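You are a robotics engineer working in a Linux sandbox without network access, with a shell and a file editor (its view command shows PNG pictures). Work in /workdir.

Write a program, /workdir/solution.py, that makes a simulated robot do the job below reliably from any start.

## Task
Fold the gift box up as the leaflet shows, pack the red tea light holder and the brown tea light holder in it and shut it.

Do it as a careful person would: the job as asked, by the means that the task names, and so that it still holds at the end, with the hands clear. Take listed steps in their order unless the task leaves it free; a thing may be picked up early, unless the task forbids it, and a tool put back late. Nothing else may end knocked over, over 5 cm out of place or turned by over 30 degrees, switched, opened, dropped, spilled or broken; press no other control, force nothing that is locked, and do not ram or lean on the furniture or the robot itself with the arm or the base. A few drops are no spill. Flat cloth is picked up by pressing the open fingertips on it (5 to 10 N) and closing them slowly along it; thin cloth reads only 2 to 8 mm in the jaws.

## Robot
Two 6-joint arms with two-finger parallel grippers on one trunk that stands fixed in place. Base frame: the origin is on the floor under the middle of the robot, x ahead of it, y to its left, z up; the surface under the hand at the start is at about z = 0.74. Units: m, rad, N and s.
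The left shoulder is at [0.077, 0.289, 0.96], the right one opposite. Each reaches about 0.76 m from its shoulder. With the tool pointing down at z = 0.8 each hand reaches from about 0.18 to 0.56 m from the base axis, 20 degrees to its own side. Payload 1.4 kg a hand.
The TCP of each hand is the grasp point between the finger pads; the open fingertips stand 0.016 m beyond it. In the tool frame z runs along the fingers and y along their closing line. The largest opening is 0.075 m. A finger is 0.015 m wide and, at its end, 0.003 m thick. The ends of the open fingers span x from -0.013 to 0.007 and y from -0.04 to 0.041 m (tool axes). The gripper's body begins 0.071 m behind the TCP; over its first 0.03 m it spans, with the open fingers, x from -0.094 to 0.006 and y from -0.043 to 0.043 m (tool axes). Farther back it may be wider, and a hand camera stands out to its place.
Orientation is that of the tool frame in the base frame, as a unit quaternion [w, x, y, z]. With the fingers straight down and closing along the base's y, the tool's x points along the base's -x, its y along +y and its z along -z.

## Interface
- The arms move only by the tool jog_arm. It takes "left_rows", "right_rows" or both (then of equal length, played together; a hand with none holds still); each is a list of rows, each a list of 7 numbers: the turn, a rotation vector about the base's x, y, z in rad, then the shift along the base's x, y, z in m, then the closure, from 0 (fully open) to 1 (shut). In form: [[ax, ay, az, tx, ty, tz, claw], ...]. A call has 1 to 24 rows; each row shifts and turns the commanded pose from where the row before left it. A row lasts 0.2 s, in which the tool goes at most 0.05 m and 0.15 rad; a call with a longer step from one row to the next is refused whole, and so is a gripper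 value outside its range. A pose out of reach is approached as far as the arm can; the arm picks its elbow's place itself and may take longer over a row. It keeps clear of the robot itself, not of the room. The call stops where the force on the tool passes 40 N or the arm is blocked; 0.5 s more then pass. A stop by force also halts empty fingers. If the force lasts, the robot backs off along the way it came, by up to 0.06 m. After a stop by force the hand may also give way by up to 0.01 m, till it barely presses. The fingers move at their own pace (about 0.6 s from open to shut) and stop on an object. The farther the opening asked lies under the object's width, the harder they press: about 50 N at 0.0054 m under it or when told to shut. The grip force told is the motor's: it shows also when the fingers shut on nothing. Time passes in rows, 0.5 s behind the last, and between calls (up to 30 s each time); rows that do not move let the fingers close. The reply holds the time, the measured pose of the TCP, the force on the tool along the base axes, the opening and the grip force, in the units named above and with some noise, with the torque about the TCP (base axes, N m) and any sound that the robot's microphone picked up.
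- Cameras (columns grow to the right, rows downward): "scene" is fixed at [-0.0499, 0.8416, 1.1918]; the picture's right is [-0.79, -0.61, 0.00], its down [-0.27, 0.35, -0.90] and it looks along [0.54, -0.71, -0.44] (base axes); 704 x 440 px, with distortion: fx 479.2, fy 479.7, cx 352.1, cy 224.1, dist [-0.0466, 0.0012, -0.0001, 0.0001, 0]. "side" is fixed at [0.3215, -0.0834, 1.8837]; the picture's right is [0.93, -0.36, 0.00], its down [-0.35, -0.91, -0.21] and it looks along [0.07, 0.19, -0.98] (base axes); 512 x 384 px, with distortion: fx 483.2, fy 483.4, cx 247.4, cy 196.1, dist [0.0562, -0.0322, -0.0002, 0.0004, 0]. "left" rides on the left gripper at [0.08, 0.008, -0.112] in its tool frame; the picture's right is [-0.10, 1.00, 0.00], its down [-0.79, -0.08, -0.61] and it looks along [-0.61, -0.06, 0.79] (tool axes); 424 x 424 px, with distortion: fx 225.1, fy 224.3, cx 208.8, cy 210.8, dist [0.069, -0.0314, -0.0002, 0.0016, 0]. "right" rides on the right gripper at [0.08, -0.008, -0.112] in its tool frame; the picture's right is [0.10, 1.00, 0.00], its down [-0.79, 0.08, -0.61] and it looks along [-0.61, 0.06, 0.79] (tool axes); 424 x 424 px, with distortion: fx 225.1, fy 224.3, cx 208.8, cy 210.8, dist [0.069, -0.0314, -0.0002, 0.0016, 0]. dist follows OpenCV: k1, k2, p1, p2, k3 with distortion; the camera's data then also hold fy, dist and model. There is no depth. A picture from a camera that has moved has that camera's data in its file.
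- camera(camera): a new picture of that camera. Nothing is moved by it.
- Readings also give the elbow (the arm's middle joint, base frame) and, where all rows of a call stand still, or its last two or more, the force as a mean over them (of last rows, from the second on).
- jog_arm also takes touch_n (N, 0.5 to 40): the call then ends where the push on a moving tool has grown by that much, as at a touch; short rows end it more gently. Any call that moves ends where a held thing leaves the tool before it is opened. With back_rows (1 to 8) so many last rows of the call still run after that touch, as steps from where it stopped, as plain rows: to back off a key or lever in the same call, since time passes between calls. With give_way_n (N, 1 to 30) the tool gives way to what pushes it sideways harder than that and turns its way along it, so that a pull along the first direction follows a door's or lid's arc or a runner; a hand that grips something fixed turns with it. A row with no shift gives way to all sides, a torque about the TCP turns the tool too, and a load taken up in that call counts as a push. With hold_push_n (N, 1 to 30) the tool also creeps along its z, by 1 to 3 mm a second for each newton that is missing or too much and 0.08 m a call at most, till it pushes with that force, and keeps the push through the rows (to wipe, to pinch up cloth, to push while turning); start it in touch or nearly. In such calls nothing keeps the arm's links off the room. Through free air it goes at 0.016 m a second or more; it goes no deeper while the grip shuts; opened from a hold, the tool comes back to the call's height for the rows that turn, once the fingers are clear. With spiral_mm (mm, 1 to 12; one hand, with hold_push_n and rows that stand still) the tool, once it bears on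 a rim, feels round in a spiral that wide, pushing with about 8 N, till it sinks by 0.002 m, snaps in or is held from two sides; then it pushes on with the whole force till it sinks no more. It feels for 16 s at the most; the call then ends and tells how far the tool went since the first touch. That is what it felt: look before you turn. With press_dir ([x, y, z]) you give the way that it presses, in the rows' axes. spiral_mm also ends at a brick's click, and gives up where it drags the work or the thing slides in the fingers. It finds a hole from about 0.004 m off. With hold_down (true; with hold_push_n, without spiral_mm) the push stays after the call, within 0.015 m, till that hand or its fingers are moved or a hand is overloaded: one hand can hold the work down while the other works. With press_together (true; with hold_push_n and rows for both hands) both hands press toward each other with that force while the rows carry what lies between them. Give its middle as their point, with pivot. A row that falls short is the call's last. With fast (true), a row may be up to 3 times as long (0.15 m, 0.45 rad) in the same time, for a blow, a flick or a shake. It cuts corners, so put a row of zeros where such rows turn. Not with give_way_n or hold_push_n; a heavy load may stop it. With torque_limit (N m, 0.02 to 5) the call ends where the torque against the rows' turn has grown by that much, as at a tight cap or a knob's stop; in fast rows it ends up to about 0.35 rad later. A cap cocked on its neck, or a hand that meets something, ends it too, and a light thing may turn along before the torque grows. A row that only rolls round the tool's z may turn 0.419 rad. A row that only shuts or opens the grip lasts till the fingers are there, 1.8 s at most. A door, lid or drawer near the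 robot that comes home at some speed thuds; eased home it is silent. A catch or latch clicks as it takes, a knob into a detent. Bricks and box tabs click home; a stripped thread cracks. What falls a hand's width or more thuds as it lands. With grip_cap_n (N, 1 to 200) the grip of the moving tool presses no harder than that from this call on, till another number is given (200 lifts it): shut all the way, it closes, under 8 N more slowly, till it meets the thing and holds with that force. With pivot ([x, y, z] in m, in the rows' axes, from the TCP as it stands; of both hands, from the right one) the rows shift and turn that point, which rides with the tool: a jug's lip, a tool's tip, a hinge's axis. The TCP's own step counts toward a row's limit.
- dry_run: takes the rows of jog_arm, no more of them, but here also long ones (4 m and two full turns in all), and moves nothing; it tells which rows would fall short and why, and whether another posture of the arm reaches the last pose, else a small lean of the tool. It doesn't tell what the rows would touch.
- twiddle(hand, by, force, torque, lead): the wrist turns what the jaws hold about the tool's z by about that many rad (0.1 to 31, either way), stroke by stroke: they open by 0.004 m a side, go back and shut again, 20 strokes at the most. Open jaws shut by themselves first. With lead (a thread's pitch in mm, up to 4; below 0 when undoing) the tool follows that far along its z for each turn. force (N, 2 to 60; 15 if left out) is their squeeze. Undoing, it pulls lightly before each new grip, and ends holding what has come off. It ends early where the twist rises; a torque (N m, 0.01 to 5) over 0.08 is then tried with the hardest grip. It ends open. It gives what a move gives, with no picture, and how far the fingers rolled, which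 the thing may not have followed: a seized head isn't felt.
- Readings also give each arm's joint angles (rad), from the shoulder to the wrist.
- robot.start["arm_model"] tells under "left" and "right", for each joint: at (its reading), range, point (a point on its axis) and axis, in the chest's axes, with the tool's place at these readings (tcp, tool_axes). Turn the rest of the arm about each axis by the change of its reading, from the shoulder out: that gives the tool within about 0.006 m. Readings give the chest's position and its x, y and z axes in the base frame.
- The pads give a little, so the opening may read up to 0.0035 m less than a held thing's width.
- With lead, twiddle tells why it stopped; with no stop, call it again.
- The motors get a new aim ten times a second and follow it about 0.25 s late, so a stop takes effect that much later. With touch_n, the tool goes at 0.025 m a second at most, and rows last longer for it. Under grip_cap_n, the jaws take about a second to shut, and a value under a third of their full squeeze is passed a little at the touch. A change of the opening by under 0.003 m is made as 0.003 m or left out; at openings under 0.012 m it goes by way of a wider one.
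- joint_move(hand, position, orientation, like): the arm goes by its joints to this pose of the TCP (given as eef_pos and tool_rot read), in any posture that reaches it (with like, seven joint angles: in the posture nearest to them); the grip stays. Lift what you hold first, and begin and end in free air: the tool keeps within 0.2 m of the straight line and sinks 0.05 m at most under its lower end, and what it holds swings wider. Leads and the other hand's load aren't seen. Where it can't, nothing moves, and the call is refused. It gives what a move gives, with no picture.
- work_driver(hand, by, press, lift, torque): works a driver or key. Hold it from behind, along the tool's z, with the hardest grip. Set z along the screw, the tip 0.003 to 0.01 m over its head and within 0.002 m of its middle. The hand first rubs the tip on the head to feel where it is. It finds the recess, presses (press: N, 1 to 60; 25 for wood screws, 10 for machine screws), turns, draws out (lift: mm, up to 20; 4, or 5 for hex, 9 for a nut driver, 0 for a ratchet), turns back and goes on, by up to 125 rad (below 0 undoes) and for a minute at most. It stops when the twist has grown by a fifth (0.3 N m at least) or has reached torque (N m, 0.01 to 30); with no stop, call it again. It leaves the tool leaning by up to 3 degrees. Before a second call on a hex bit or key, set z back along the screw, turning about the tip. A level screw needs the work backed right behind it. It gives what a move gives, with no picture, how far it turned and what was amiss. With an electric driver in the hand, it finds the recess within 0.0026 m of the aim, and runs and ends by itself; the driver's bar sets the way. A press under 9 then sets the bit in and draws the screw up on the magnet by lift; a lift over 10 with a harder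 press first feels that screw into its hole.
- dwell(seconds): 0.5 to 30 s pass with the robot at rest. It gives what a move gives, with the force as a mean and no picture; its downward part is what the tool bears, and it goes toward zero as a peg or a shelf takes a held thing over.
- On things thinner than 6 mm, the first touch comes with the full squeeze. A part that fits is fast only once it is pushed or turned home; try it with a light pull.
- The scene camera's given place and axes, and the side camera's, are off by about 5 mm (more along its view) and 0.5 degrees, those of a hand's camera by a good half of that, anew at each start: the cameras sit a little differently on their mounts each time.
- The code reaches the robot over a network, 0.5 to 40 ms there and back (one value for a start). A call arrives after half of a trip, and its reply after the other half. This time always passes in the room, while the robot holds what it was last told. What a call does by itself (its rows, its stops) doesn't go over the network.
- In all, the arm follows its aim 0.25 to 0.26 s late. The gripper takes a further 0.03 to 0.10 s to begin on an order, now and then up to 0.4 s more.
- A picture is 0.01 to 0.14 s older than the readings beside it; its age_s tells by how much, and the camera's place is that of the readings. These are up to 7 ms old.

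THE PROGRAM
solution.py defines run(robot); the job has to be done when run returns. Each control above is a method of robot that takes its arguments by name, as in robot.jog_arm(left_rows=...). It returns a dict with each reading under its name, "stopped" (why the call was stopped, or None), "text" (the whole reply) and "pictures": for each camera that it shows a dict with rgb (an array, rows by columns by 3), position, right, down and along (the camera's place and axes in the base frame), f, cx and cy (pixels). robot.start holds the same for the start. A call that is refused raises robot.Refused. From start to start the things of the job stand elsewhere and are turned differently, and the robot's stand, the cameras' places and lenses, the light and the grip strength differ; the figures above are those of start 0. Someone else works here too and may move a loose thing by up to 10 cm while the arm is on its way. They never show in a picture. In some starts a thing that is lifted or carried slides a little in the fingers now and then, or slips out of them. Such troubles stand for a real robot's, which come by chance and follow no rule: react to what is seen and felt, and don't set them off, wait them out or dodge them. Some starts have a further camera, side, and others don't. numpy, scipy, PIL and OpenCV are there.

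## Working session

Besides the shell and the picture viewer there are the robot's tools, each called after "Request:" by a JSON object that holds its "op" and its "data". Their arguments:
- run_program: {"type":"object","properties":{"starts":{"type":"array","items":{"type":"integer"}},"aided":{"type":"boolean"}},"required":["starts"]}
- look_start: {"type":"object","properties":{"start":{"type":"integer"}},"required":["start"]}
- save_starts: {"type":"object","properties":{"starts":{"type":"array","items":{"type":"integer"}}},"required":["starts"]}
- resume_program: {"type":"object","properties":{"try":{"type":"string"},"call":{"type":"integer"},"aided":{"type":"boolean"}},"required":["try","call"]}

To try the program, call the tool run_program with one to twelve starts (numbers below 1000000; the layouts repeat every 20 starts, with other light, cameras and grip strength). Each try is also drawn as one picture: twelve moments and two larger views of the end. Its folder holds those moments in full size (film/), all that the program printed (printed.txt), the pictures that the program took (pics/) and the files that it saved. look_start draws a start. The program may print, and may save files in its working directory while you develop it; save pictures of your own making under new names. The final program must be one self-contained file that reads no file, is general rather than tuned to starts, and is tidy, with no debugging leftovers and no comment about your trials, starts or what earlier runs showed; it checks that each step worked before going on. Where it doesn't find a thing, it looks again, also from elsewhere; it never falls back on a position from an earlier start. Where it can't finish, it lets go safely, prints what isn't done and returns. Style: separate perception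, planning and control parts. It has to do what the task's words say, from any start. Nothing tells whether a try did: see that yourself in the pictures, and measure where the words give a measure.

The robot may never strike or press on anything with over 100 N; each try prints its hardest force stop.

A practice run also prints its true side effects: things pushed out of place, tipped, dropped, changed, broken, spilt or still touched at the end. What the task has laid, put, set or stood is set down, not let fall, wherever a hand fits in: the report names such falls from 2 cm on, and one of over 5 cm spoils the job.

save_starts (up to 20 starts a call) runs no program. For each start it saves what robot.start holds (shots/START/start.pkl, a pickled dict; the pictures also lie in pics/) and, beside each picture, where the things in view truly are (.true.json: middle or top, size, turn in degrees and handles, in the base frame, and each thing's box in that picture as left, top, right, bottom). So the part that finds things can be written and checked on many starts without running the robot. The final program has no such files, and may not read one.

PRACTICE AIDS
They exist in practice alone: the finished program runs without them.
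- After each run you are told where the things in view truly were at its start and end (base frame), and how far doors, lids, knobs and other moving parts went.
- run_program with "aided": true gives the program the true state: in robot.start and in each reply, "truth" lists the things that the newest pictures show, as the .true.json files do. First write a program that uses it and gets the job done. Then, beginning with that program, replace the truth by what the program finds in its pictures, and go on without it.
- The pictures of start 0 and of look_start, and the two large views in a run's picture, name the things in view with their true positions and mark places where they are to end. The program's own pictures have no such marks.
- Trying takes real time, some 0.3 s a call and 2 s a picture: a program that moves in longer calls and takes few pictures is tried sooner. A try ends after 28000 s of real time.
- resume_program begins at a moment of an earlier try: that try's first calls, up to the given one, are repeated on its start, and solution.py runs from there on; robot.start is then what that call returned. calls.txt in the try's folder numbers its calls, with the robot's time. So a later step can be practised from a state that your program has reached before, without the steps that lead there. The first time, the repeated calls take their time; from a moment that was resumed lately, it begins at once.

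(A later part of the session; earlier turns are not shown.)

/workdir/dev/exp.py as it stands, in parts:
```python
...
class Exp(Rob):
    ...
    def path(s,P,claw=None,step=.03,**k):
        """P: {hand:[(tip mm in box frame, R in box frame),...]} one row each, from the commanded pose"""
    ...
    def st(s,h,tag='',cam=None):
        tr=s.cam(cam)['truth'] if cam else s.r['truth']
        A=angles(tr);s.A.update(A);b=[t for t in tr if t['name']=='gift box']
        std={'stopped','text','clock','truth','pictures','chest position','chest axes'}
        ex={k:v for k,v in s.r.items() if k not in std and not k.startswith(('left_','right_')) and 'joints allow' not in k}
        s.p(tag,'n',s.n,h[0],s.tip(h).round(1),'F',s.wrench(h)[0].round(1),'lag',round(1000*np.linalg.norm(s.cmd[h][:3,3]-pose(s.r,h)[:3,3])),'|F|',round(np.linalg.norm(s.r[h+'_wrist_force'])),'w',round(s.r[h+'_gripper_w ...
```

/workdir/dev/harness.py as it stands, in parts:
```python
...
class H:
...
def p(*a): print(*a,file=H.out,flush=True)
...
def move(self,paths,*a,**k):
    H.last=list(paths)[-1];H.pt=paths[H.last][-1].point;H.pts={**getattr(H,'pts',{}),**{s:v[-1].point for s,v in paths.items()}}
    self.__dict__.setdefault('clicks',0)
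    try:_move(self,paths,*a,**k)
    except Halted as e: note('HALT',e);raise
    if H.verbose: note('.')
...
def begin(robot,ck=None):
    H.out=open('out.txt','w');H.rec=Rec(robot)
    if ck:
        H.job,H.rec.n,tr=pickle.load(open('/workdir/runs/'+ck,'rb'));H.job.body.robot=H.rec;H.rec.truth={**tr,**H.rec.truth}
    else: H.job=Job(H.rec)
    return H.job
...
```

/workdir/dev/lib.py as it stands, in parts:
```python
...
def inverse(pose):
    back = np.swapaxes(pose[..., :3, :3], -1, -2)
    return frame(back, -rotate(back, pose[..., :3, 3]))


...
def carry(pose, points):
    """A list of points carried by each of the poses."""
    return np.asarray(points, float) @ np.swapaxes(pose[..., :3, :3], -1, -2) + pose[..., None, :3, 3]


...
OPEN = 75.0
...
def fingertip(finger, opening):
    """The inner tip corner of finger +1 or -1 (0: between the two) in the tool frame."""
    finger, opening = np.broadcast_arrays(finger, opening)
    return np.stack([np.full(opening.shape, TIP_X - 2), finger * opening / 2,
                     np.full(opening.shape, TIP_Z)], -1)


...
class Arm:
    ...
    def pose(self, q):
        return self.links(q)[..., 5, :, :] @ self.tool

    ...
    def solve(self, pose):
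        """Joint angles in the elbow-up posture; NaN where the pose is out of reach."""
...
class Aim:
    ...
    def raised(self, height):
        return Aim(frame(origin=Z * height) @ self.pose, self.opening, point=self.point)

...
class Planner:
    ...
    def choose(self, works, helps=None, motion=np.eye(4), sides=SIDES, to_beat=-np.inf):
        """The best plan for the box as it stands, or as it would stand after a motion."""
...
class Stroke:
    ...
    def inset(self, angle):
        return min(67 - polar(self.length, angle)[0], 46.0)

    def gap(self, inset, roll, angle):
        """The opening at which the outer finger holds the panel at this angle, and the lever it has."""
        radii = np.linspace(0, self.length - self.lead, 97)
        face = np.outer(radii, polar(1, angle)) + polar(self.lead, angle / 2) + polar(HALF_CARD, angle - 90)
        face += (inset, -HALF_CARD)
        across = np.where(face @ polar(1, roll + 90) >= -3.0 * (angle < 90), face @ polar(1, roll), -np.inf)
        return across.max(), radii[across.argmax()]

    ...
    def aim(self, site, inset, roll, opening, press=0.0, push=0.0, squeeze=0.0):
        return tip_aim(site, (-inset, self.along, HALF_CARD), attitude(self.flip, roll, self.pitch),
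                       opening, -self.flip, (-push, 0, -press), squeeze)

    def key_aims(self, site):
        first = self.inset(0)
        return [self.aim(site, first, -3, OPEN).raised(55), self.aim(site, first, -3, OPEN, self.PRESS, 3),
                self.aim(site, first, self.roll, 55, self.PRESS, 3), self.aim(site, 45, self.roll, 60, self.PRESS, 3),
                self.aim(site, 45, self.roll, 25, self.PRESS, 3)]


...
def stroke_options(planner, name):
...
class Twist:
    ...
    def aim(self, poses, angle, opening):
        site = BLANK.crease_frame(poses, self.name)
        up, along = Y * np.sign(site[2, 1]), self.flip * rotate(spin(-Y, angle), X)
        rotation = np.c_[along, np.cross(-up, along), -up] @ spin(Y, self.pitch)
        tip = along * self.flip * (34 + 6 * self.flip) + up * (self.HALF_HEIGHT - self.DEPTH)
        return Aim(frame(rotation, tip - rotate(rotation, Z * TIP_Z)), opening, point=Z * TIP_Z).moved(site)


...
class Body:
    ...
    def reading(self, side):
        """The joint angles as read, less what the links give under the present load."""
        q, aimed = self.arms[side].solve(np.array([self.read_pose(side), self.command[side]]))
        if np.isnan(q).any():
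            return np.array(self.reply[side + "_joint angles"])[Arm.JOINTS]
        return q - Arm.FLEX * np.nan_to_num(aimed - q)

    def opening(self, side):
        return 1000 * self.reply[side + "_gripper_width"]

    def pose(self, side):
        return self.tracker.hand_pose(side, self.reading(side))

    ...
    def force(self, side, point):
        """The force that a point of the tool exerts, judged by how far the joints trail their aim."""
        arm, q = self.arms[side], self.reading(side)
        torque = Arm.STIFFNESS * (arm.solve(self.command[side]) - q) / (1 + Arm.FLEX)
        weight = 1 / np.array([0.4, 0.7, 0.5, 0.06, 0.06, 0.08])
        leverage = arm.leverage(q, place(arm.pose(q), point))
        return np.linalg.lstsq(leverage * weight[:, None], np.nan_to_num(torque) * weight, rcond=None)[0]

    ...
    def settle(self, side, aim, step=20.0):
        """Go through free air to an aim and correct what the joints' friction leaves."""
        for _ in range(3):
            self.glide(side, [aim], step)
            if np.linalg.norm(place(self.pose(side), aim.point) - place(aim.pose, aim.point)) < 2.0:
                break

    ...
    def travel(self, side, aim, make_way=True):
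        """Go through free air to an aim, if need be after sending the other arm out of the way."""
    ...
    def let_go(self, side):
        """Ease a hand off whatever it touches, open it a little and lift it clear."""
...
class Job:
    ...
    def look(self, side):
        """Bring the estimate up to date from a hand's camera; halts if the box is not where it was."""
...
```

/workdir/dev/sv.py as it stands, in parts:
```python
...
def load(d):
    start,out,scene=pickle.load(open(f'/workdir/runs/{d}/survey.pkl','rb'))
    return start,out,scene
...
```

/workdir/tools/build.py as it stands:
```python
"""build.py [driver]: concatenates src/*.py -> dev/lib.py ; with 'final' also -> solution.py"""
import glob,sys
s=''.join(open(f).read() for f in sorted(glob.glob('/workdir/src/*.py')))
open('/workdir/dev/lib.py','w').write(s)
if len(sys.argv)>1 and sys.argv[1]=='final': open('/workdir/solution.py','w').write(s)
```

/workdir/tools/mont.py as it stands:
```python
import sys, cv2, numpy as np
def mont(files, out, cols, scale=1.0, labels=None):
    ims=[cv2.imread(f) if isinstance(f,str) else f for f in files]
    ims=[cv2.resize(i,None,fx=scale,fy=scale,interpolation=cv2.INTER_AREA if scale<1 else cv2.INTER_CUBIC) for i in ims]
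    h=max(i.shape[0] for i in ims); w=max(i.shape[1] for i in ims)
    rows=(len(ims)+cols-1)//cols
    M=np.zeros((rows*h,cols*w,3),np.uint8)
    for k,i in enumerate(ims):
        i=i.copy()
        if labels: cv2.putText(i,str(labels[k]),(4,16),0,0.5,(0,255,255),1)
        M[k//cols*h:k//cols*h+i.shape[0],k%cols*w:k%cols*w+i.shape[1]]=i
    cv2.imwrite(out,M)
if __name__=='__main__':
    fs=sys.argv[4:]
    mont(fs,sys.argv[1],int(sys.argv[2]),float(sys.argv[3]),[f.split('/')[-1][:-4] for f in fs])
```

View /workdir/view/a.png

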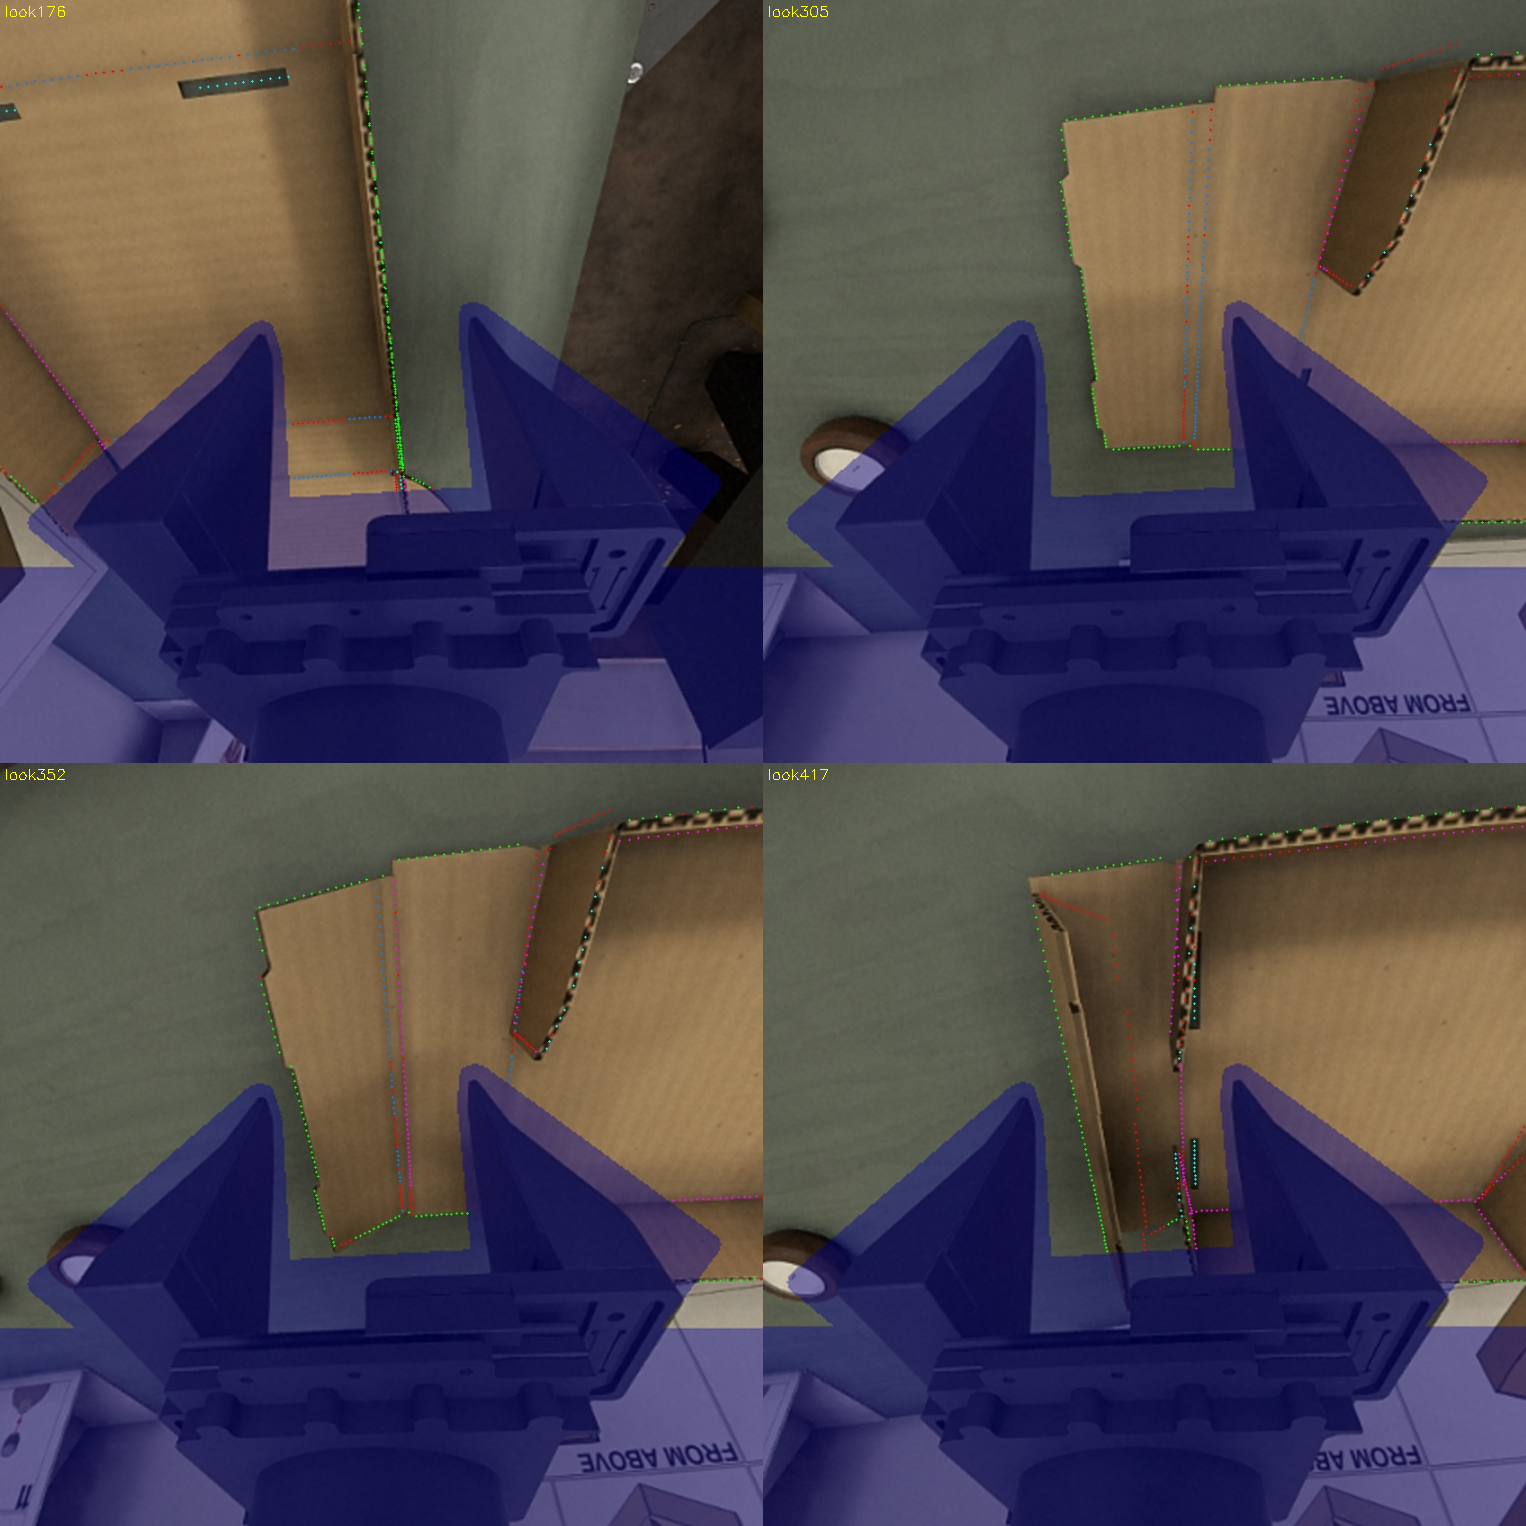

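```bash
cd /workdir && ls runs/050_start31/snap* runs/050_start35/snap* ; python3 - <<'E'
import pickle,numpy as np
for n in range(20):
    s=pickle.load(open(f'shots/{n}/start.pkl','rb'));p=s['pictures']
    print(n,list(p),np.round(p['scene']['position'],2),np.round(p['scene']['along'],2),round(p['scene']['f']),p['scene']['rgb'].shape, np.round(p['side']['position'],2) if 'side' in p else '')
E
python3 tools/mont.py view/a.png 2 1.0 runs/050_start31/snap*.jpg runs/050_start35/snap*.jpg shots/3/pics/*scene.png shots/10/pics/*scene.png
```

```text
runs/050_start31/snap529.jpg
runs/050_start35/snap324.jpg
0 ['scene', 'right', 'left', 'side'] [-0.05  0.84  1.19] [ 0.54 -0.71 -0.44] 479 (440, 704, 3) [ 0.32 -0.08  1.88]
1 ['scene', 'right', 'left', 'side'] [-0.11  0.86  1.24] [ 0.43 -0.76 -0.49] 466 (440, 704, 3) [ 0.19 -0.13  1.85]
2 ['scene', 'right', 'left', 'side'] [-0.06  1.2   1.35] [ 0.28 -0.86 -0.42] 570 (440, 704, 3) [ 0.07 -0.26  1.81]
3 ['scene', 'right', 'left', 'side'] [0.31 0.75 1.16] [ 0.03 -0.92 -0.38] 549 (440, 704, 3) [-0.05 -0.12  2.06]
4 ['scene', 'right', 'left', 'side'] [0.08 0.97 1.13] [ 0.22 -0.9  -0.36] 494 (440, 704, 3) [ 0.39 -0.31  1.81]
5 ['scene', 'right', 'left', 'side'] [ 0.35 -0.75  1.17] [-0.23  0.89 -0.4 ] 507 (440, 704, 3) [ 0.06 -0.03  1.76]
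6 ['scene', 'right', 'left', 'side'] [-0.05  0.92  1.13] [ 0.43 -0.83 -0.37] 517 (440, 704, 3) [ 0.06 -0.17  1.81]
7 ['scene', 'right', 'left', 'side'] [0.01 0.01 1.47] [ 0.32  0.06 -0.95] 395 (440, 704, 3) [ 0.21 -0.    2.09]
8 ['scene', 'right', 'left', 'side'] [0.02 0.01 1.49] [ 0.49  0.08 -0.87] 365 (440, 704, 3) [0.42 0.1  1.83]
9 ['scene', 'right', 'left', 'side'] [0.11 0.95 1.16] [ 0.22 -0.89 -0.39] 505 (440, 704, 3) [ 0.17 -0.31  1.81]
10 ['scene', 'right', 'left', 'side'] [0.32 1.05 1.09] [-0.07 -0.95 -0.31] 510 (440, 704, 3) [-0.17  0.42  2.11]
11 ['scene', 'right', 'left', 'side'] [-0.16  1.13  1.43] [ 0.38 -0.79 -0.48] 570 (440, 704, 3) [ 0.06 -0.27  1.81]
12 ['scene', 'right', 'left', 'side'] [ 0.07 -0.83  1.1 ] [ 0.32  0.91 -0.28] 570 (440, 704, 3) [ 0.07 -0.16  1.73]
13 ['scene', 'right', 'left', 'side'] [0.02 0.01 1.49] [ 0.51  0.07 -0.86] 306 (440, 704, 3) [0.29 0.95 1.13]
14 ['scene', 'right', 'left', 'side'] [0.09 0.92 1.04] [ 0.38 -0.9  -0.21] 570 (440, 704, 3) [0.47 0.35 1.75]
15 ['scene', 'right', 'left', 'side'] [-0.02 -1.11  1.09] [ 0.3   0.94 -0.18] 570 (440, 704, 3) [-0.01 -0.01  2.07]
16 ['scene', 'right', 'left', 'side'] [ 0.56 -0.76  1.2 ] [-0.32  0.83 -0.46] 496 (440, 704, 3) [0.05 0.22 1.71]
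17 ['scene', 'right', 'left', 'side'] [0.24 1.13 1.2 ] [ 0.11 -0.94 -0.31] 570 (440, 704, 3) [-0.07 -0.42  2.12]
18 ['scene', 'right', 'left', 'side'] [0.39 0.89 1.14] [-0.13 -0.93 -0.35] 546 (440, 704, 3) [ 0.1  -0.17  1.71]
19 ['scene', 'right', 'left', 'side'] [0.11 0.84 1.15] [ 0.32 -0.87 -0.37] 532 (440, 704, 3) [-0.02 -0.27  2.05]
```

View /workdir/view/a.png

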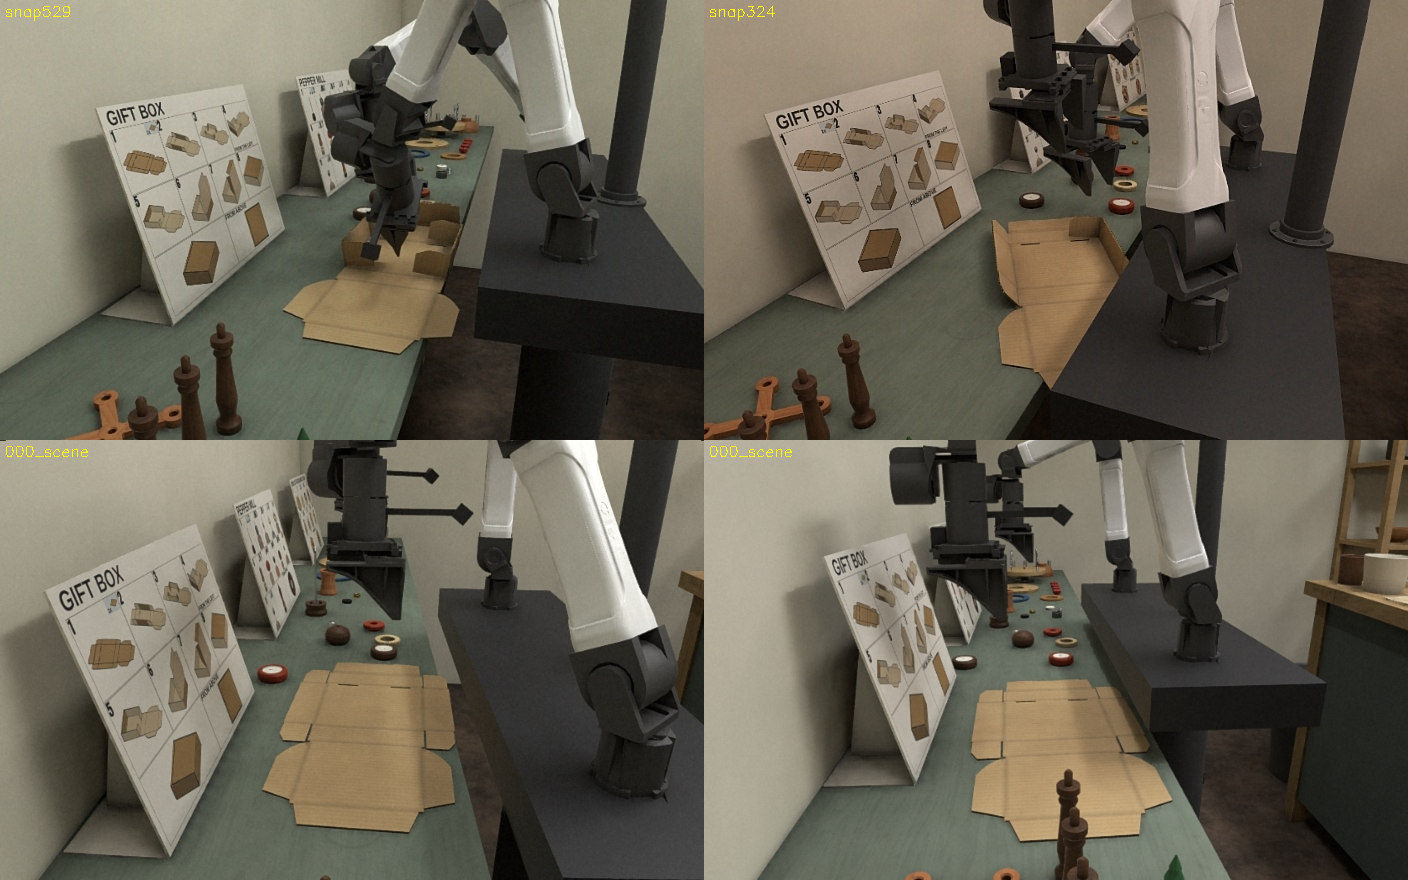

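```bash
cd /workdir && python3 - <<'E'
import re
s=open('dev/harness.py').read()
s=s.replace("""F{F.round().astype(int)} w{b.opening(s):.0f} | \"""","""F{F.round().astype(int)} f{np.linalg.norm(b.reply[s+'_wrist_force']):.0f} w{b.opening(s):.0f} | \"""")
open('dev/harness.py','w').write(s)
E
cat > solution.py <<'E'
import sys;sys.path.insert(0,'/workdir/dev')
from harness import *
@guarded
def run(robot):
    j=begin(robot,'050_start31/ck70.pkl');H.verbose=True
    b=j.body
    plan=j.planner.choose(stroke_options(j.planner,'near side'))
    st=plan.work.choice;side=plan.side;p(st)
    b.travel(side,st.key_aims(j.site('near side'))[0]);j.look(side)
    site=j.site('near side');inset=st.inset(0)
    touch=st.aim(site,inset,-3,OPEN,3)
    b.settle(side,touch.raised(10))
    def show():
        q=b.reading(side);p('   force',b.reply[side+'_wrist_force'],'mom',np.array(b.reply[side+'_moment'])*10,'lag',np.degrees(b.arms[side].solve(b.command[side])-q),'q',np.degrees(q),'tips',carry(inverse(site)@b.pose(side),fingertip(np.array([-1,1]),b.opening(side))).ravel())
    show()
    for f in (3,8,12,16,20):
        b.move(side,[st.aim(site,inset,-3,OPEN,f)],5);show()
E
python3 tools/build.py
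```

```text
(no output)
```

Request:
{"op": "resume_program", "data": {"try": "050_start31", "call": 70, "aided": true}}

```text
start 31: the program ran to its end; ended at 156 s after 10 calls; force stops 0; side effects: gift is still touched; picture: runs/051_start31/film.png
truly, at the start (base frame, m): gift box middle [0.389, 0.175, 0.741], turned 4.0 degrees; tea light holder middle [0.292, -0.126, 0.749], turned 93.0 degrees; gift box inside top [0.389, 0.177, 0.743], turned 4.0 degrees; tea light holder middle [0.441, -0.125, 0.749], turned 115.0 degrees; gift box left side middle [0.279, 0.168, 0.741], turned to 0.0 degrees (shut 90.0, open 0.0); gift box back wall middle [0.382, 0.281, 0.741], turned to -0.0 degrees (shut 90.0, open 0.0); gift box front wall middle [0.397, 0.07, 0.741], turned to -0.0 degrees (shut 90.0, open 0.0); maple band middle [0.325, -0.243, 0.746], turned -90.0 degrees; gift box left back ear middle [0.272, 0.273, 0.741], turned to 0.0 degrees (shut 90.0, open 0.0); gift box left front ear middle [0.286, 0.06, 0.741], turned to -0.0 degrees (shut 90.0, open 0.0); gift box wall top middle [0.399, 0.042, 0.741], turned to -0.0 degrees (shut 90.0, open 0.0); gift box right side middle [0.5, 0.183, 0.741], turned to 0.0 degrees (shut 90.0, open 0.0); gift box inner wall middle [0.4, 0.016, 0.741], turned to 0.0 degrees (shut 90.0, open 0.0); mill head middle [0.435, -0.243, 0.759], turned -90.0 degrees; gift box right back ear middle [0.492, 0.288, 0.741], turned to 0.0 degrees (shut 90.0, open 0.0); gift box right front ear middle [0.507, 0.076, 0.741], turned to -0.0 degrees (shut 90.0, open 0.0)
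truly, at the end (base frame, m): gift box middle [0.386, 0.175, 0.741], turned 4.0 degrees; tea light holder middle [0.292, -0.126, 0.749], turned 93.0 degrees; gift box inside top [0.386, 0.177, 0.743], turned 4.0 degrees; tea light holder middle [0.441, -0.125, 0.749], turned 115.0 degrees; gift box left side middle [0.275, 0.168, 0.741], turned to 0.0 degrees (shut 90.0, open 0.0); gift box left front ear middle [0.282, 0.061, 0.742], turned to 0.1 degrees (shut 90.0, open 0.0); gift box left back ear middle [0.269, 0.273, 0.742], turned to 0.2 degrees (shut 90.0, open 0.0); gift box front wall middle [0.392, 0.07, 0.742], turned to 0.1 degrees (shut 90.0, open 0.0); gift box back wall middle [0.379, 0.281, 0.741], turned to 0.0 degrees (shut 90.0, open 0.0); gift box wall top middle [0.394, 0.042, 0.742], turned to -0.0 degrees (shut 90.0, open 0.0); gift box inner wall middle [0.396, 0.016, 0.742], turned to -0.0 degrees (shut 90.0, open 0.0); gift box right side middle [0.474, 0.181, 0.766], turned to 85.1 degrees (shut 90.0, open 0.0); gift box left lid wing middle [0.272, 0.378, 0.742], turned to -0.0 degrees (shut 90.0, open 0.0); gift box right front ear middle [0.484, 0.074, 0.765], turned to -7.3 degrees (shut 90.0, open 0.0); gift box right back ear middle [0.471, 0.286, 0.765], turned to -7.3 degrees (shut 90.0, open 0.0); gift box lid middle [0.373, 0.381, 0.742], turned to -0.0 degrees (shut 90.0, open 0.0)
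truly, parts that move: gift box left side turns from 90 (shut) to 0 (open) degrees: 0 at the start, 0 to 0 on the way, 0 at the end; gift box back wall turns from 90 (shut) to 0 (open) degrees: -0 at the start, -0 to 0.2 on the way, 0 at the end; gift box front wall turns from 90 (shut) to 0 (open) degrees: -0 at the start, -0 to 0.3 on the way, 0.1 at the end; gift box left back ear turns from 90 (shut) to 0 (open) degrees: 0 at the start, 0 to 0.2 on the way, 0.2 at the end; gift box left front ear turns from 90 (shut) to 0 (open) degrees: -0 at the start, -0 to 0.1 on the way, 0.1 at the end; gift box wall top turns from 90 (shut) to 0 (open) degrees: -0 at the start, -0 to -0 on the way, -0 at the end; gift box right side turns from 90 (shut) to 0 (open) degrees: 0 at the start, 0 to 142.7 on the way, 85.1 at the end; gift box inner wall turns from 90 (shut) to 0 (open) degrees: 0 at the start, 0 to 0 on the way, -0 at the end
```

```bash
cd /workdir && cat tools/r; tools/r | cut -c1-260
```

```text
#!/bin/bash
/workdir/tools/o $1 | sed 's/\[([0-9]*, .stops.*//' | cut -c1-${2:-230}
/workdir/runs/051_start31
Stroke(length=47.9, lead=0, flip=-1, pitch=0, along=0, roll=38)
71 . | l [76.1  2.4 74.3] F[0 0 0] f2 w75 | R85 RB-7 RF-7
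72 . | l [-104.1   -3.    57.5] F[ 1  1 -2] f2 w75 | R85 RB-7 RF-7
73   look l q0.75/0.98 j[5 2 2] RF-0~0(-7) RB-0~0(-7) err [-11  -7  -1]
74 . | l [-66.8  -1.   13.7] F[ 1  0 -2] f2 w75 | R85 RB-7 RF-7
75 . | l [-68.5   0.7  10.6] F[0 0 1] f2 w75 | R85 RB-7 RF-7
   force [-0.8, 1.3, 0.9] mom [-0.6 -0.1 -0.3] lag [0. 0. 0. 0. 0. 0.] q [ 42.5  21.5 133.8  20.2  92.7 -47.8] tips [ 56.8   0.3   6.8 -18.2  -0.1  10.7]
76 . | l [-70.3   0.    2.8] F[ 1  0 -5] f8 w75 | R85 RB-7 RF-7
   force [0.3, -0.5, 7.9] mom [-0.7  3.2 -0.1] lag [-0.2  1.1  0.2 -0.6 -0.9  0.1] q [ 42.7  23.1 134.1  18.6  92.3 -48.1] tips [ 58.7   0.3  -0.5 -16.1   0.6   2.8]
77 . | l [-70.6  -1.8   1.8] F[  2   0 -10] f10 w75 | R85 RB-7 RF-7
   force [2.9, -0.6, 9.9] mom [-0.3  4.2  0.3] lag [ 0.   1.8  1.3 -1.  -2.2  0.7] q [ 42.5  23.4 133.6  19.1  91.5 -48.7] tips [ 59.    1.7  -0.4 -15.8   2.4   1.8]
78 . | l [-70.5  -2.5   1.9] F[  2   0 -14] f15 w75 | R85 RB-7 RF-7
   force [4.2, -0.5, 14.3] mom [0.6 4.8 0. ] lag [-0.1  2.5  1.8 -0.9 -3.9  0.7] q [ 42.6  23.4 133.6  19.   91.5 -48.6] tips [ 58.8   2.4  -0.4 -15.9   3.1   1.9]
79 . | l [-70.2  -2.9   1.8] F[  2   0 -18] f18 w75 | R85 RB-7 RF-7
   force [1.7, 0.7, 17.5] mom [-0.5  2.3 -0.1] lag [-0.   3.2  2.4 -0.9 -5.5  0.8] q [ 42.5  23.5 133.5  19.1  91.4 -48.7] tips [ 58.6   2.7  -0.4 -16.2   3.5   1.8]
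80 . | l [-70.   -2.8   1.7] F[  2   0 -22] f22 w75 | R85 RB-7 RF-7
   force [1.3, -0.1, 21.7] mom [ 0.3 -0.2 -0.3] lag [ 0.   4.   2.8 -0.7 -7.2  0.9] q [ 42.5  23.4 133.5  19.   91.4 -48.7] tips [ 58.3   2.7  -0.6 -16.4   3.4   1.7]
wall 4 clock 155.9 n 80
```

```bash
cd /workdir && W=330 tools/l 050_start31 74 116 | grep -v look | sed 's/(the readings.*one//' ; W=330 tools/l 050_start35 21 100 | grep -v look | sed 's/(the readings.*one//; s/the commanded pose is now the measured one//'; grep -n -i "force stop\|hardest" runs/050_start31/*.txt | head
```

```text
77 HALT stopped in row 3 (left hand): the force on the tool passed its limit at 40 N  | l [-72.1 3.3 3. ] F[0 0 0] w66 | R85 RB-7 RF-7
84 HALT stopped in row 2 (left hand): the force on the tool passed its limit at 40 N  | l [-73.6 1.9 2.9] F[0 0 0] w71 | R85 RB-7 RF-7
91 grip 13.1 65.5 | l [-72.6 -0.3 2.2] F[4 0 -22] w66 | R85 RB-7 RF-7
92 HALT stopped in row 1 (left hand): the force on the tool passed its limit at 40 N  | l [-76.8 2.8 3.4] F[0 0 0] w62 | R85 RB-7 RF-7
99 HALT stopped in row 2 (left hand): the force on the tool passed its limit at 40 N  | l [-73.6 3.3 3.4] F[0 0 0] w70 | R85 RB-7 RF-7
106 HALT stopped in row 3 (left hand): the force on the tool passed its limit at 40 N  | l [-71.7 2. 3.3] F[0 0 0] w66 | R85 RB-7 RF-7
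113 grip 13.7 67.6 | l [-73.1 -0.2 1.3] F[4 0 -22] w68 | R85 RB-7 RF-7
114 top 47.4 51.4 | l [-77.9 4. 3.9] F[4 -1 -20] w53 | L41 R85 RB-7 RF-7
UNFINISHED the front wall is not locked
wall 492 clock 993.5 n 529
21 survey 220.0 [492.2 -219.7 740. ] [299.4 -262.9 740. ] | r [-154. -499.1 272.3] F[0 0 0] w75 | 
21 === MARK survey t 39 (368, 16, 0, 3.0, 0)
21 plan left 0.8 Stroke(1, p-12, a25, r38) None | r [-154. -499.1 272.3] F[0 0 0] w75 | 
30 grip 17.6 67.2 | l [69. 24.6 4.8] F[-2 1 -21] w67 | 
31 HALT stopped in row 11 (left hand): the arm was blocked (hand on something outside);  | l [76.4 24.3 2.8] F[0 0 0] w56 | R17
39 grip 22.7 68.3 | l [64.3 27.1 4.5] F[-2 1 -20] w68 | R18
40 HALT stopped in row 11 (left hand): the arm was blocked (hand on something outside);  | l [71.1 27. 2.5] F[0 0 0] w50 | R33
48 grip 26.9 63.8 | l [57.6 24.3 3.8] F[-2 2 -20] w64 | R38
49 HALT stopped in row 12 (left hand): the arm was blocked (hand on something outside);  | l [66.8 23.2 4.5] F[0 0 0] w41 | R54
56 grip 38.5 68.5 | l [48.1 25.6 3.3] F[-2 1 -21] w68 | R47
57 top 146.0 21.9 | l [48.9 26.8 3.7] F[-3 1 -21] w21 | R110
61 === MARK S1 t 133 R65 (332, 15, 0, 2.0, 0)
61 slide left Pinch(name='far side', 1, p0, a30) [384. 32.] 30.0 0.9 | l [56.5 27.9 41.7] F[0 0 0] w74 | R65
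72 plan left 1.0 Stroke(-1, p0, a0, r38) None | l [74.8 20.7 88.8] F[0 0 -1] w74 | R65
79 HALT stopped in row 2 (left hand): the force on the tool passed its limit at 40 N  | l [-68.8 5.9 1.9] F[0 0 0] w66 | R65
86 HALT stopped in row 2 (left hand): the force on the tool passed its limit at 40 N  | l [-70. 5.8 3.2] F[0 0 0] w66 | R65
93 grip 14.3 65.9 | l [-71.6 1.3 3.5] F[4 1 -21] w66 | R65
94 top 46.6 52.1 | l [-74.9 1.1 3.8] F[4 1 -20] w52 | L27 R65
UNFINISHED the near back ear is not folded in
wall 324 clock 670.9 n 324
```

```bash
cd /workdir && cat > solution.py <<'E'
import sys;sys.path.insert(0,'/workdir/dev')
from harness import *
@guarded
def run(robot):
    j=begin(robot,'050_start31/ck70.pkl')
    b=j.body
    plan=j.planner.choose(stroke_options(j.planner,'near side'))
    st=plan.work.choice;side=plan.side;p(st)
    b.travel(side,st.key_aims(j.site('near side'))[0]);j.look(side)
    site=j.site('near side');inset=st.inset(0)
    def show(t):
        q=b.reading(side);p(t,'force',b.reply[side+'_wrist_force'],'est',b.force(side,fingertip(1,b.opening(side))),'lag',np.degrees(b.arms[side].solve(b.command[side])-q),'tips',carry(inverse(site)@b.pose(side),fingertip(np.array([-1,1]),b.opening(side))).ravel(),b.reply[side+'_grasp_force'])
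    for press,roll,mode in ((20,-3,'same'),(20,-3,'single'),(20,-3,'nopush'),(20,0,'same'),(16,-3,'same'),(20,-3,'slow'),(20,-3,'same')):
        p('--',press,roll,mode)
        touch=st.aim(site,inset,roll,OPEN,3)
        b.settle(side,touch.raised(10))
        try:
            b.move(side,[touch],5);b.move(side,[st.aim(site,inset,roll,OPEN,press)],9);show('pressed')
            g=st.gap(inset,roll,0)[0]
            if mode=='same': b.move(side,[st.aim(site,inset,roll,g,press,2,6)],grip=13)
            if mode=='nopush': b.move(side,[st.aim(site,inset,roll,g,press,0,6)],grip=13)
            if mode=='slow': b.move(side,[st.aim(site,inset,roll,g,press,2,6)],1.5,grip=13)
            if mode=='single':
                for s in np.linspace(0,1,5)[1:]:
                    b.move(side,[st.aim(site,inset,roll,OPEN+(g-OPEN)*s,press,2*s,6*s)],20,grip=13);show(s)
            show('closed')
        except Halted as e: show('halt')
        b.let_go(side)
E
```

```text
(no output)
```

Request:
{"op": "resume_program", "data": {"try": "050_start31", "call": 70, "aided": true}}

```text
start 31: the program ran to its end; ended at 224 s after 63 calls; force stops 3, the hardest at 40 N; side effects: none; picture: runs/052_start31/film.png
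truly, at the start (base frame, m): gift box middle [0.389, 0.175, 0.741], turned 4.0 degrees; tea light holder middle [0.292, -0.126, 0.749], turned 93.0 degrees; gift box inside top [0.389, 0.177, 0.743], turned 4.0 degrees; tea light holder middle [0.441, -0.125, 0.749], turned 115.0 degrees; gift box left side middle [0.279, 0.168, 0.741], turned to 0.0 degrees (shut 90.0, open 0.0); gift box back wall middle [0.382, 0.281, 0.741], turned to -0.0 degrees (shut 90.0, open 0.0); gift box front wall middle [0.397, 0.07, 0.741], turned to -0.0 degrees (shut 90.0, open 0.0); maple band middle [0.325, -0.243, 0.746], turned -90.0 degrees; gift box left back ear middle [0.272, 0.273, 0.741], turned to 0.0 degrees (shut 90.0, open 0.0); gift box left front ear middle [0.286, 0.06, 0.741], turned to -0.0 degrees (shut 90.0, open 0.0); gift box wall top middle [0.399, 0.042, 0.741], turned to -0.0 degrees (shut 90.0, open 0.0); gift box right side middle [0.5, 0.183, 0.741], turned to 0.0 degrees (shut 90.0, open 0.0); gift box inner wall middle [0.4, 0.016, 0.741], turned to 0.0 degrees (shut 90.0, open 0.0); mill head middle [0.435, -0.243, 0.759], turned -90.0 degrees; gift box right back ear middle [0.492, 0.288, 0.741], turned to 0.0 degrees (shut 90.0, open 0.0); gift box right front ear middle [0.507, 0.076, 0.741], turned to -0.0 degrees (shut 90.0, open 0.0)
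truly, at the end (base frame, m): gift box middle [0.385, 0.176, 0.741], turned 4.0 degrees; tea light holder middle [0.292, -0.126, 0.749], turned 93.0 degrees; gift box inside top [0.385, 0.178, 0.743], turned 4.0 degrees; tea light holder middle [0.441, -0.125, 0.749], turned 115.0 degrees; gift box left side middle [0.274, 0.169, 0.742], turned to 1.0 degrees (shut 90.0, open 0.0); gift box left back ear middle [0.267, 0.274, 0.742], turned to 0.3 degrees (shut 90.0, open 0.0); gift box left front ear middle [0.282, 0.061, 0.742], turned to 0.1 degrees (shut 90.0, open 0.0); gift box front wall middle [0.392, 0.071, 0.742], turned to 0.0 degrees (shut 90.0, open 0.0); gift box back wall middle [0.378, 0.282, 0.742], turned to 0.0 degrees (shut 90.0, open 0.0); gift box wall top middle [0.394, 0.043, 0.742], turned to 0.1 degrees (shut 90.0, open 0.0); gift box inner wall middle [0.395, 0.016, 0.742], turned to 0.0 degrees (shut 90.0, open 0.0); gift box right side middle [0.473, 0.182, 0.766], turned to 84.5 degrees (shut 90.0, open 0.0); gift box left lid wing middle [0.27, 0.378, 0.742], turned to 0.1 degrees (shut 90.0, open 0.0); gift box right back ear middle [0.47, 0.287, 0.765], turned to -7.2 degrees (shut 90.0, open 0.0); gift box right front ear middle [0.484, 0.075, 0.765], turned to -7.2 degrees (shut 90.0, open 0.0); gift box lid middle [0.371, 0.382, 0.742], turned to -0.0 degrees (shut 90.0, open 0.0)
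truly, parts that move: gift box left side turns from 90 (shut) to 0 (open) degrees: 0 at the start, 0 to 1.1 on the way, 1 at the end; gift box back wall turns from 90 (shut) to 0 (open) degrees: -0 at the start, -0 to 0.1 on the way, 0 at the end; gift box front wall turns from 90 (shut) to 0 (open) degrees: -0 at the start, -0 to 0.2 on the way, 0 at the end; gift box left back ear turns from 90 (shut) to 0 (open) degrees: 0 at the start, 0 to 0.3 on the way, 0.3 at the end; gift box left front ear turns from 90 (shut) to 0 (open) degrees: -0 at the start, -0 to 0.1 on the way, 0.1 at the end; gift box wall top turns from 90 (shut) to 0 (open) degrees: -0 at the start, -0 to 0.1 on the way, 0.1 at the end; gift box right side turns from 90 (shut) to 0 (open) degrees: 0 at the start, 0 to 85.1 on the way, 84.5 at the end; gift box inner wall turns from 90 (shut) to 0 (open) degrees: 0 at the start, 0 to 0 on the way, 0 at the end
```

```bash
cd /workdir && tools/r | sed 's/  */ /g'| cut -c1-200
```

```text
/workdir/runs/052_start31
Stroke(length=47.9, lead=0, flip=-1, pitch=0, along=0, roll=38)
73 look l q0.75/0.98 j[5 2 2] RF-0~0(-7) RB-0~0(-7) err [-11 -7 -1]
-- 20 -3 same
pressed force [0.8, 2.8, 21.2] est [ 2.4 0.1 -22.6] lag [-0.1 4.2 2.8 -0.8 -7. 0.5] tips [ 58.5 4.1 0. -16. 4.4 2.3] 0.2
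closed force [-0.4, -1.8, 20.1] est [ 4. 0.1 -22. ] lag [-0.4 4. 1.9 -3.1 -5.4 -0.4] tips [ 51.1 2.3 -0.1 -13.9 2.4 2. ] 4.8
-- 20 -3 single
pressed force [3.4, 0.5, 21.2] est [ 1.8 -0.2 -20.8] lag [ 0.3 4.4 2.5 -0.3 -6.8 1. ] tips [ 57.4 3.4 -0.4 -17.1 3.9 2. ] 0.0
0.25 force [1.6, -2.4, 18.8] est [ 2.4 -0.1 -21.1] lag [ 0.2 4.4 2.3 -1. -6.5 0.6] tips [ 55.5 3.2 -0.1 -16.4 3.4 2.3] 2.2
0.5 force [-0.3, 0.0, 19.1] est [ 2.9 -0.1 -21.2] lag [-0. 4.4 2. -1.6 -6.1 0.2] tips [ 54.6 2.8 -0.1 -15.3 3. 2.2] 4.7
90 HALT stopped in row 1 (left hand): the force on the tool passed its limit at 40 N (the readings are from after the stop); the commanded pose is now the measured one | l [-69.9 1.5 3.2] F[0 0 0] f1 
halt force [0.2, -0.9, 0.2] est [0. 0. 0.] lag [0. 0. 0. 0. 0. 0.] tips [ 50.3 -1.1 0.4 -14.6 -0.9 3.1] 0.1
-- 20 -3 nopush
pressed force [0.5, -1.7, 23.4] est [ 1.5 -0.4 -20.3] lag [ 0.3 4.2 2.3 -0.6 -7.3 0.7] tips [ 58.8 0.3 -0.8 -15.7 0.5 1.5] 0.0
98 HALT stopped in row 1 (left hand): the force on the tool passed its limit at 40 N (the readings are from after the stop); the commanded pose is now the measured one | l [-70.1 3. 3.2] F[0 0 0] f2 w
halt force [0.5, -1.4, 0.3] est [0. 0. 0.] lag [0. 0. 0. 0. 0. 0.] tips [ 48.6 -2.7 0.5 -14.5 -2.4 3.2] 0.1
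-- 20 0 same
pressed force [0.1, 1.3, 22.9] est [ 1.9 -0. -22.3] lag [-0.4 4.1 2.4 -1.3 -6.9 -0.3] tips [ 59.4 2.7 2.9 -15.4 2.9 1.9] 0.1
closed force [-1.8, 0.3, 19.6] est [ 2.9 -0.4 -20.7] lag [-0.4 3.9 1.5 -3.4 -5.7 -0.7] tips [ 47.6 0.3 1.9 -15.3 0.4 1.7] 2.5
-- 16 -3 same
pressed force [4.3, 1.5, 19.7] est [ 2. 0.1 -17.7] lag [ 0.1 3.4 2.3 -0.7 -5.4 0.3] tips [ 58.1 3.3 -0.3 -16.3 3.2 2.1] 0.0
closed force [-7.1, 1.9, 19.1] est [ 3.5 -0. -17. ] lag [-0.2 3.3 1.2 -3. -3.9 -0.7] tips [ 51.1 0.8 -0.4 -13.3 0.4 1.7] 11.5
-- 20 -3 slow
pressed force [3.1, 0.1, 20.5] est [ 2.2 -0. -22.1] lag [-0.1 4.2 2.6 -0.9 -7.1 0.9] tips [ 59.9 1.7 -0.3 -14.9 2.7 1.8] 0.1
122 HALT stopped in row 8 (left hand): the force on the tool passed its limit at 40 N (the readings are from after the stop); the commanded pose is now the measured one | l [-71.1 1.6 3. ] F[0 0 0] f1
halt force [0.4, -0.3, -1.0] est [0. 0. 0.] lag [0. 0. 0. 0. 0. 0.] tips [ 51.8 -1.7 0.5 -15.7 -1. 3. ] 0.1
-- 20 -3 same
pressed force [0.2, 0.7, 22.1] est [ 2.2 -0. -22.2] lag [-0.2 4.1 2.6 -0.8 -7.3 0.8] tips [ 59.2 2.2 -0.5 -15.2 3.1 1.8] 0.1
closed force [-3.6, 0.3, 20.7] est [ 3.9 0. -22.1] lag [-0.5 4. 1.8 -3.1 -5.8 -0.1] tips [ 51.9 0.7 -0.4 -14.2 1.3 1.9] 10.6
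wall 24 clock 224.3 n 133
```

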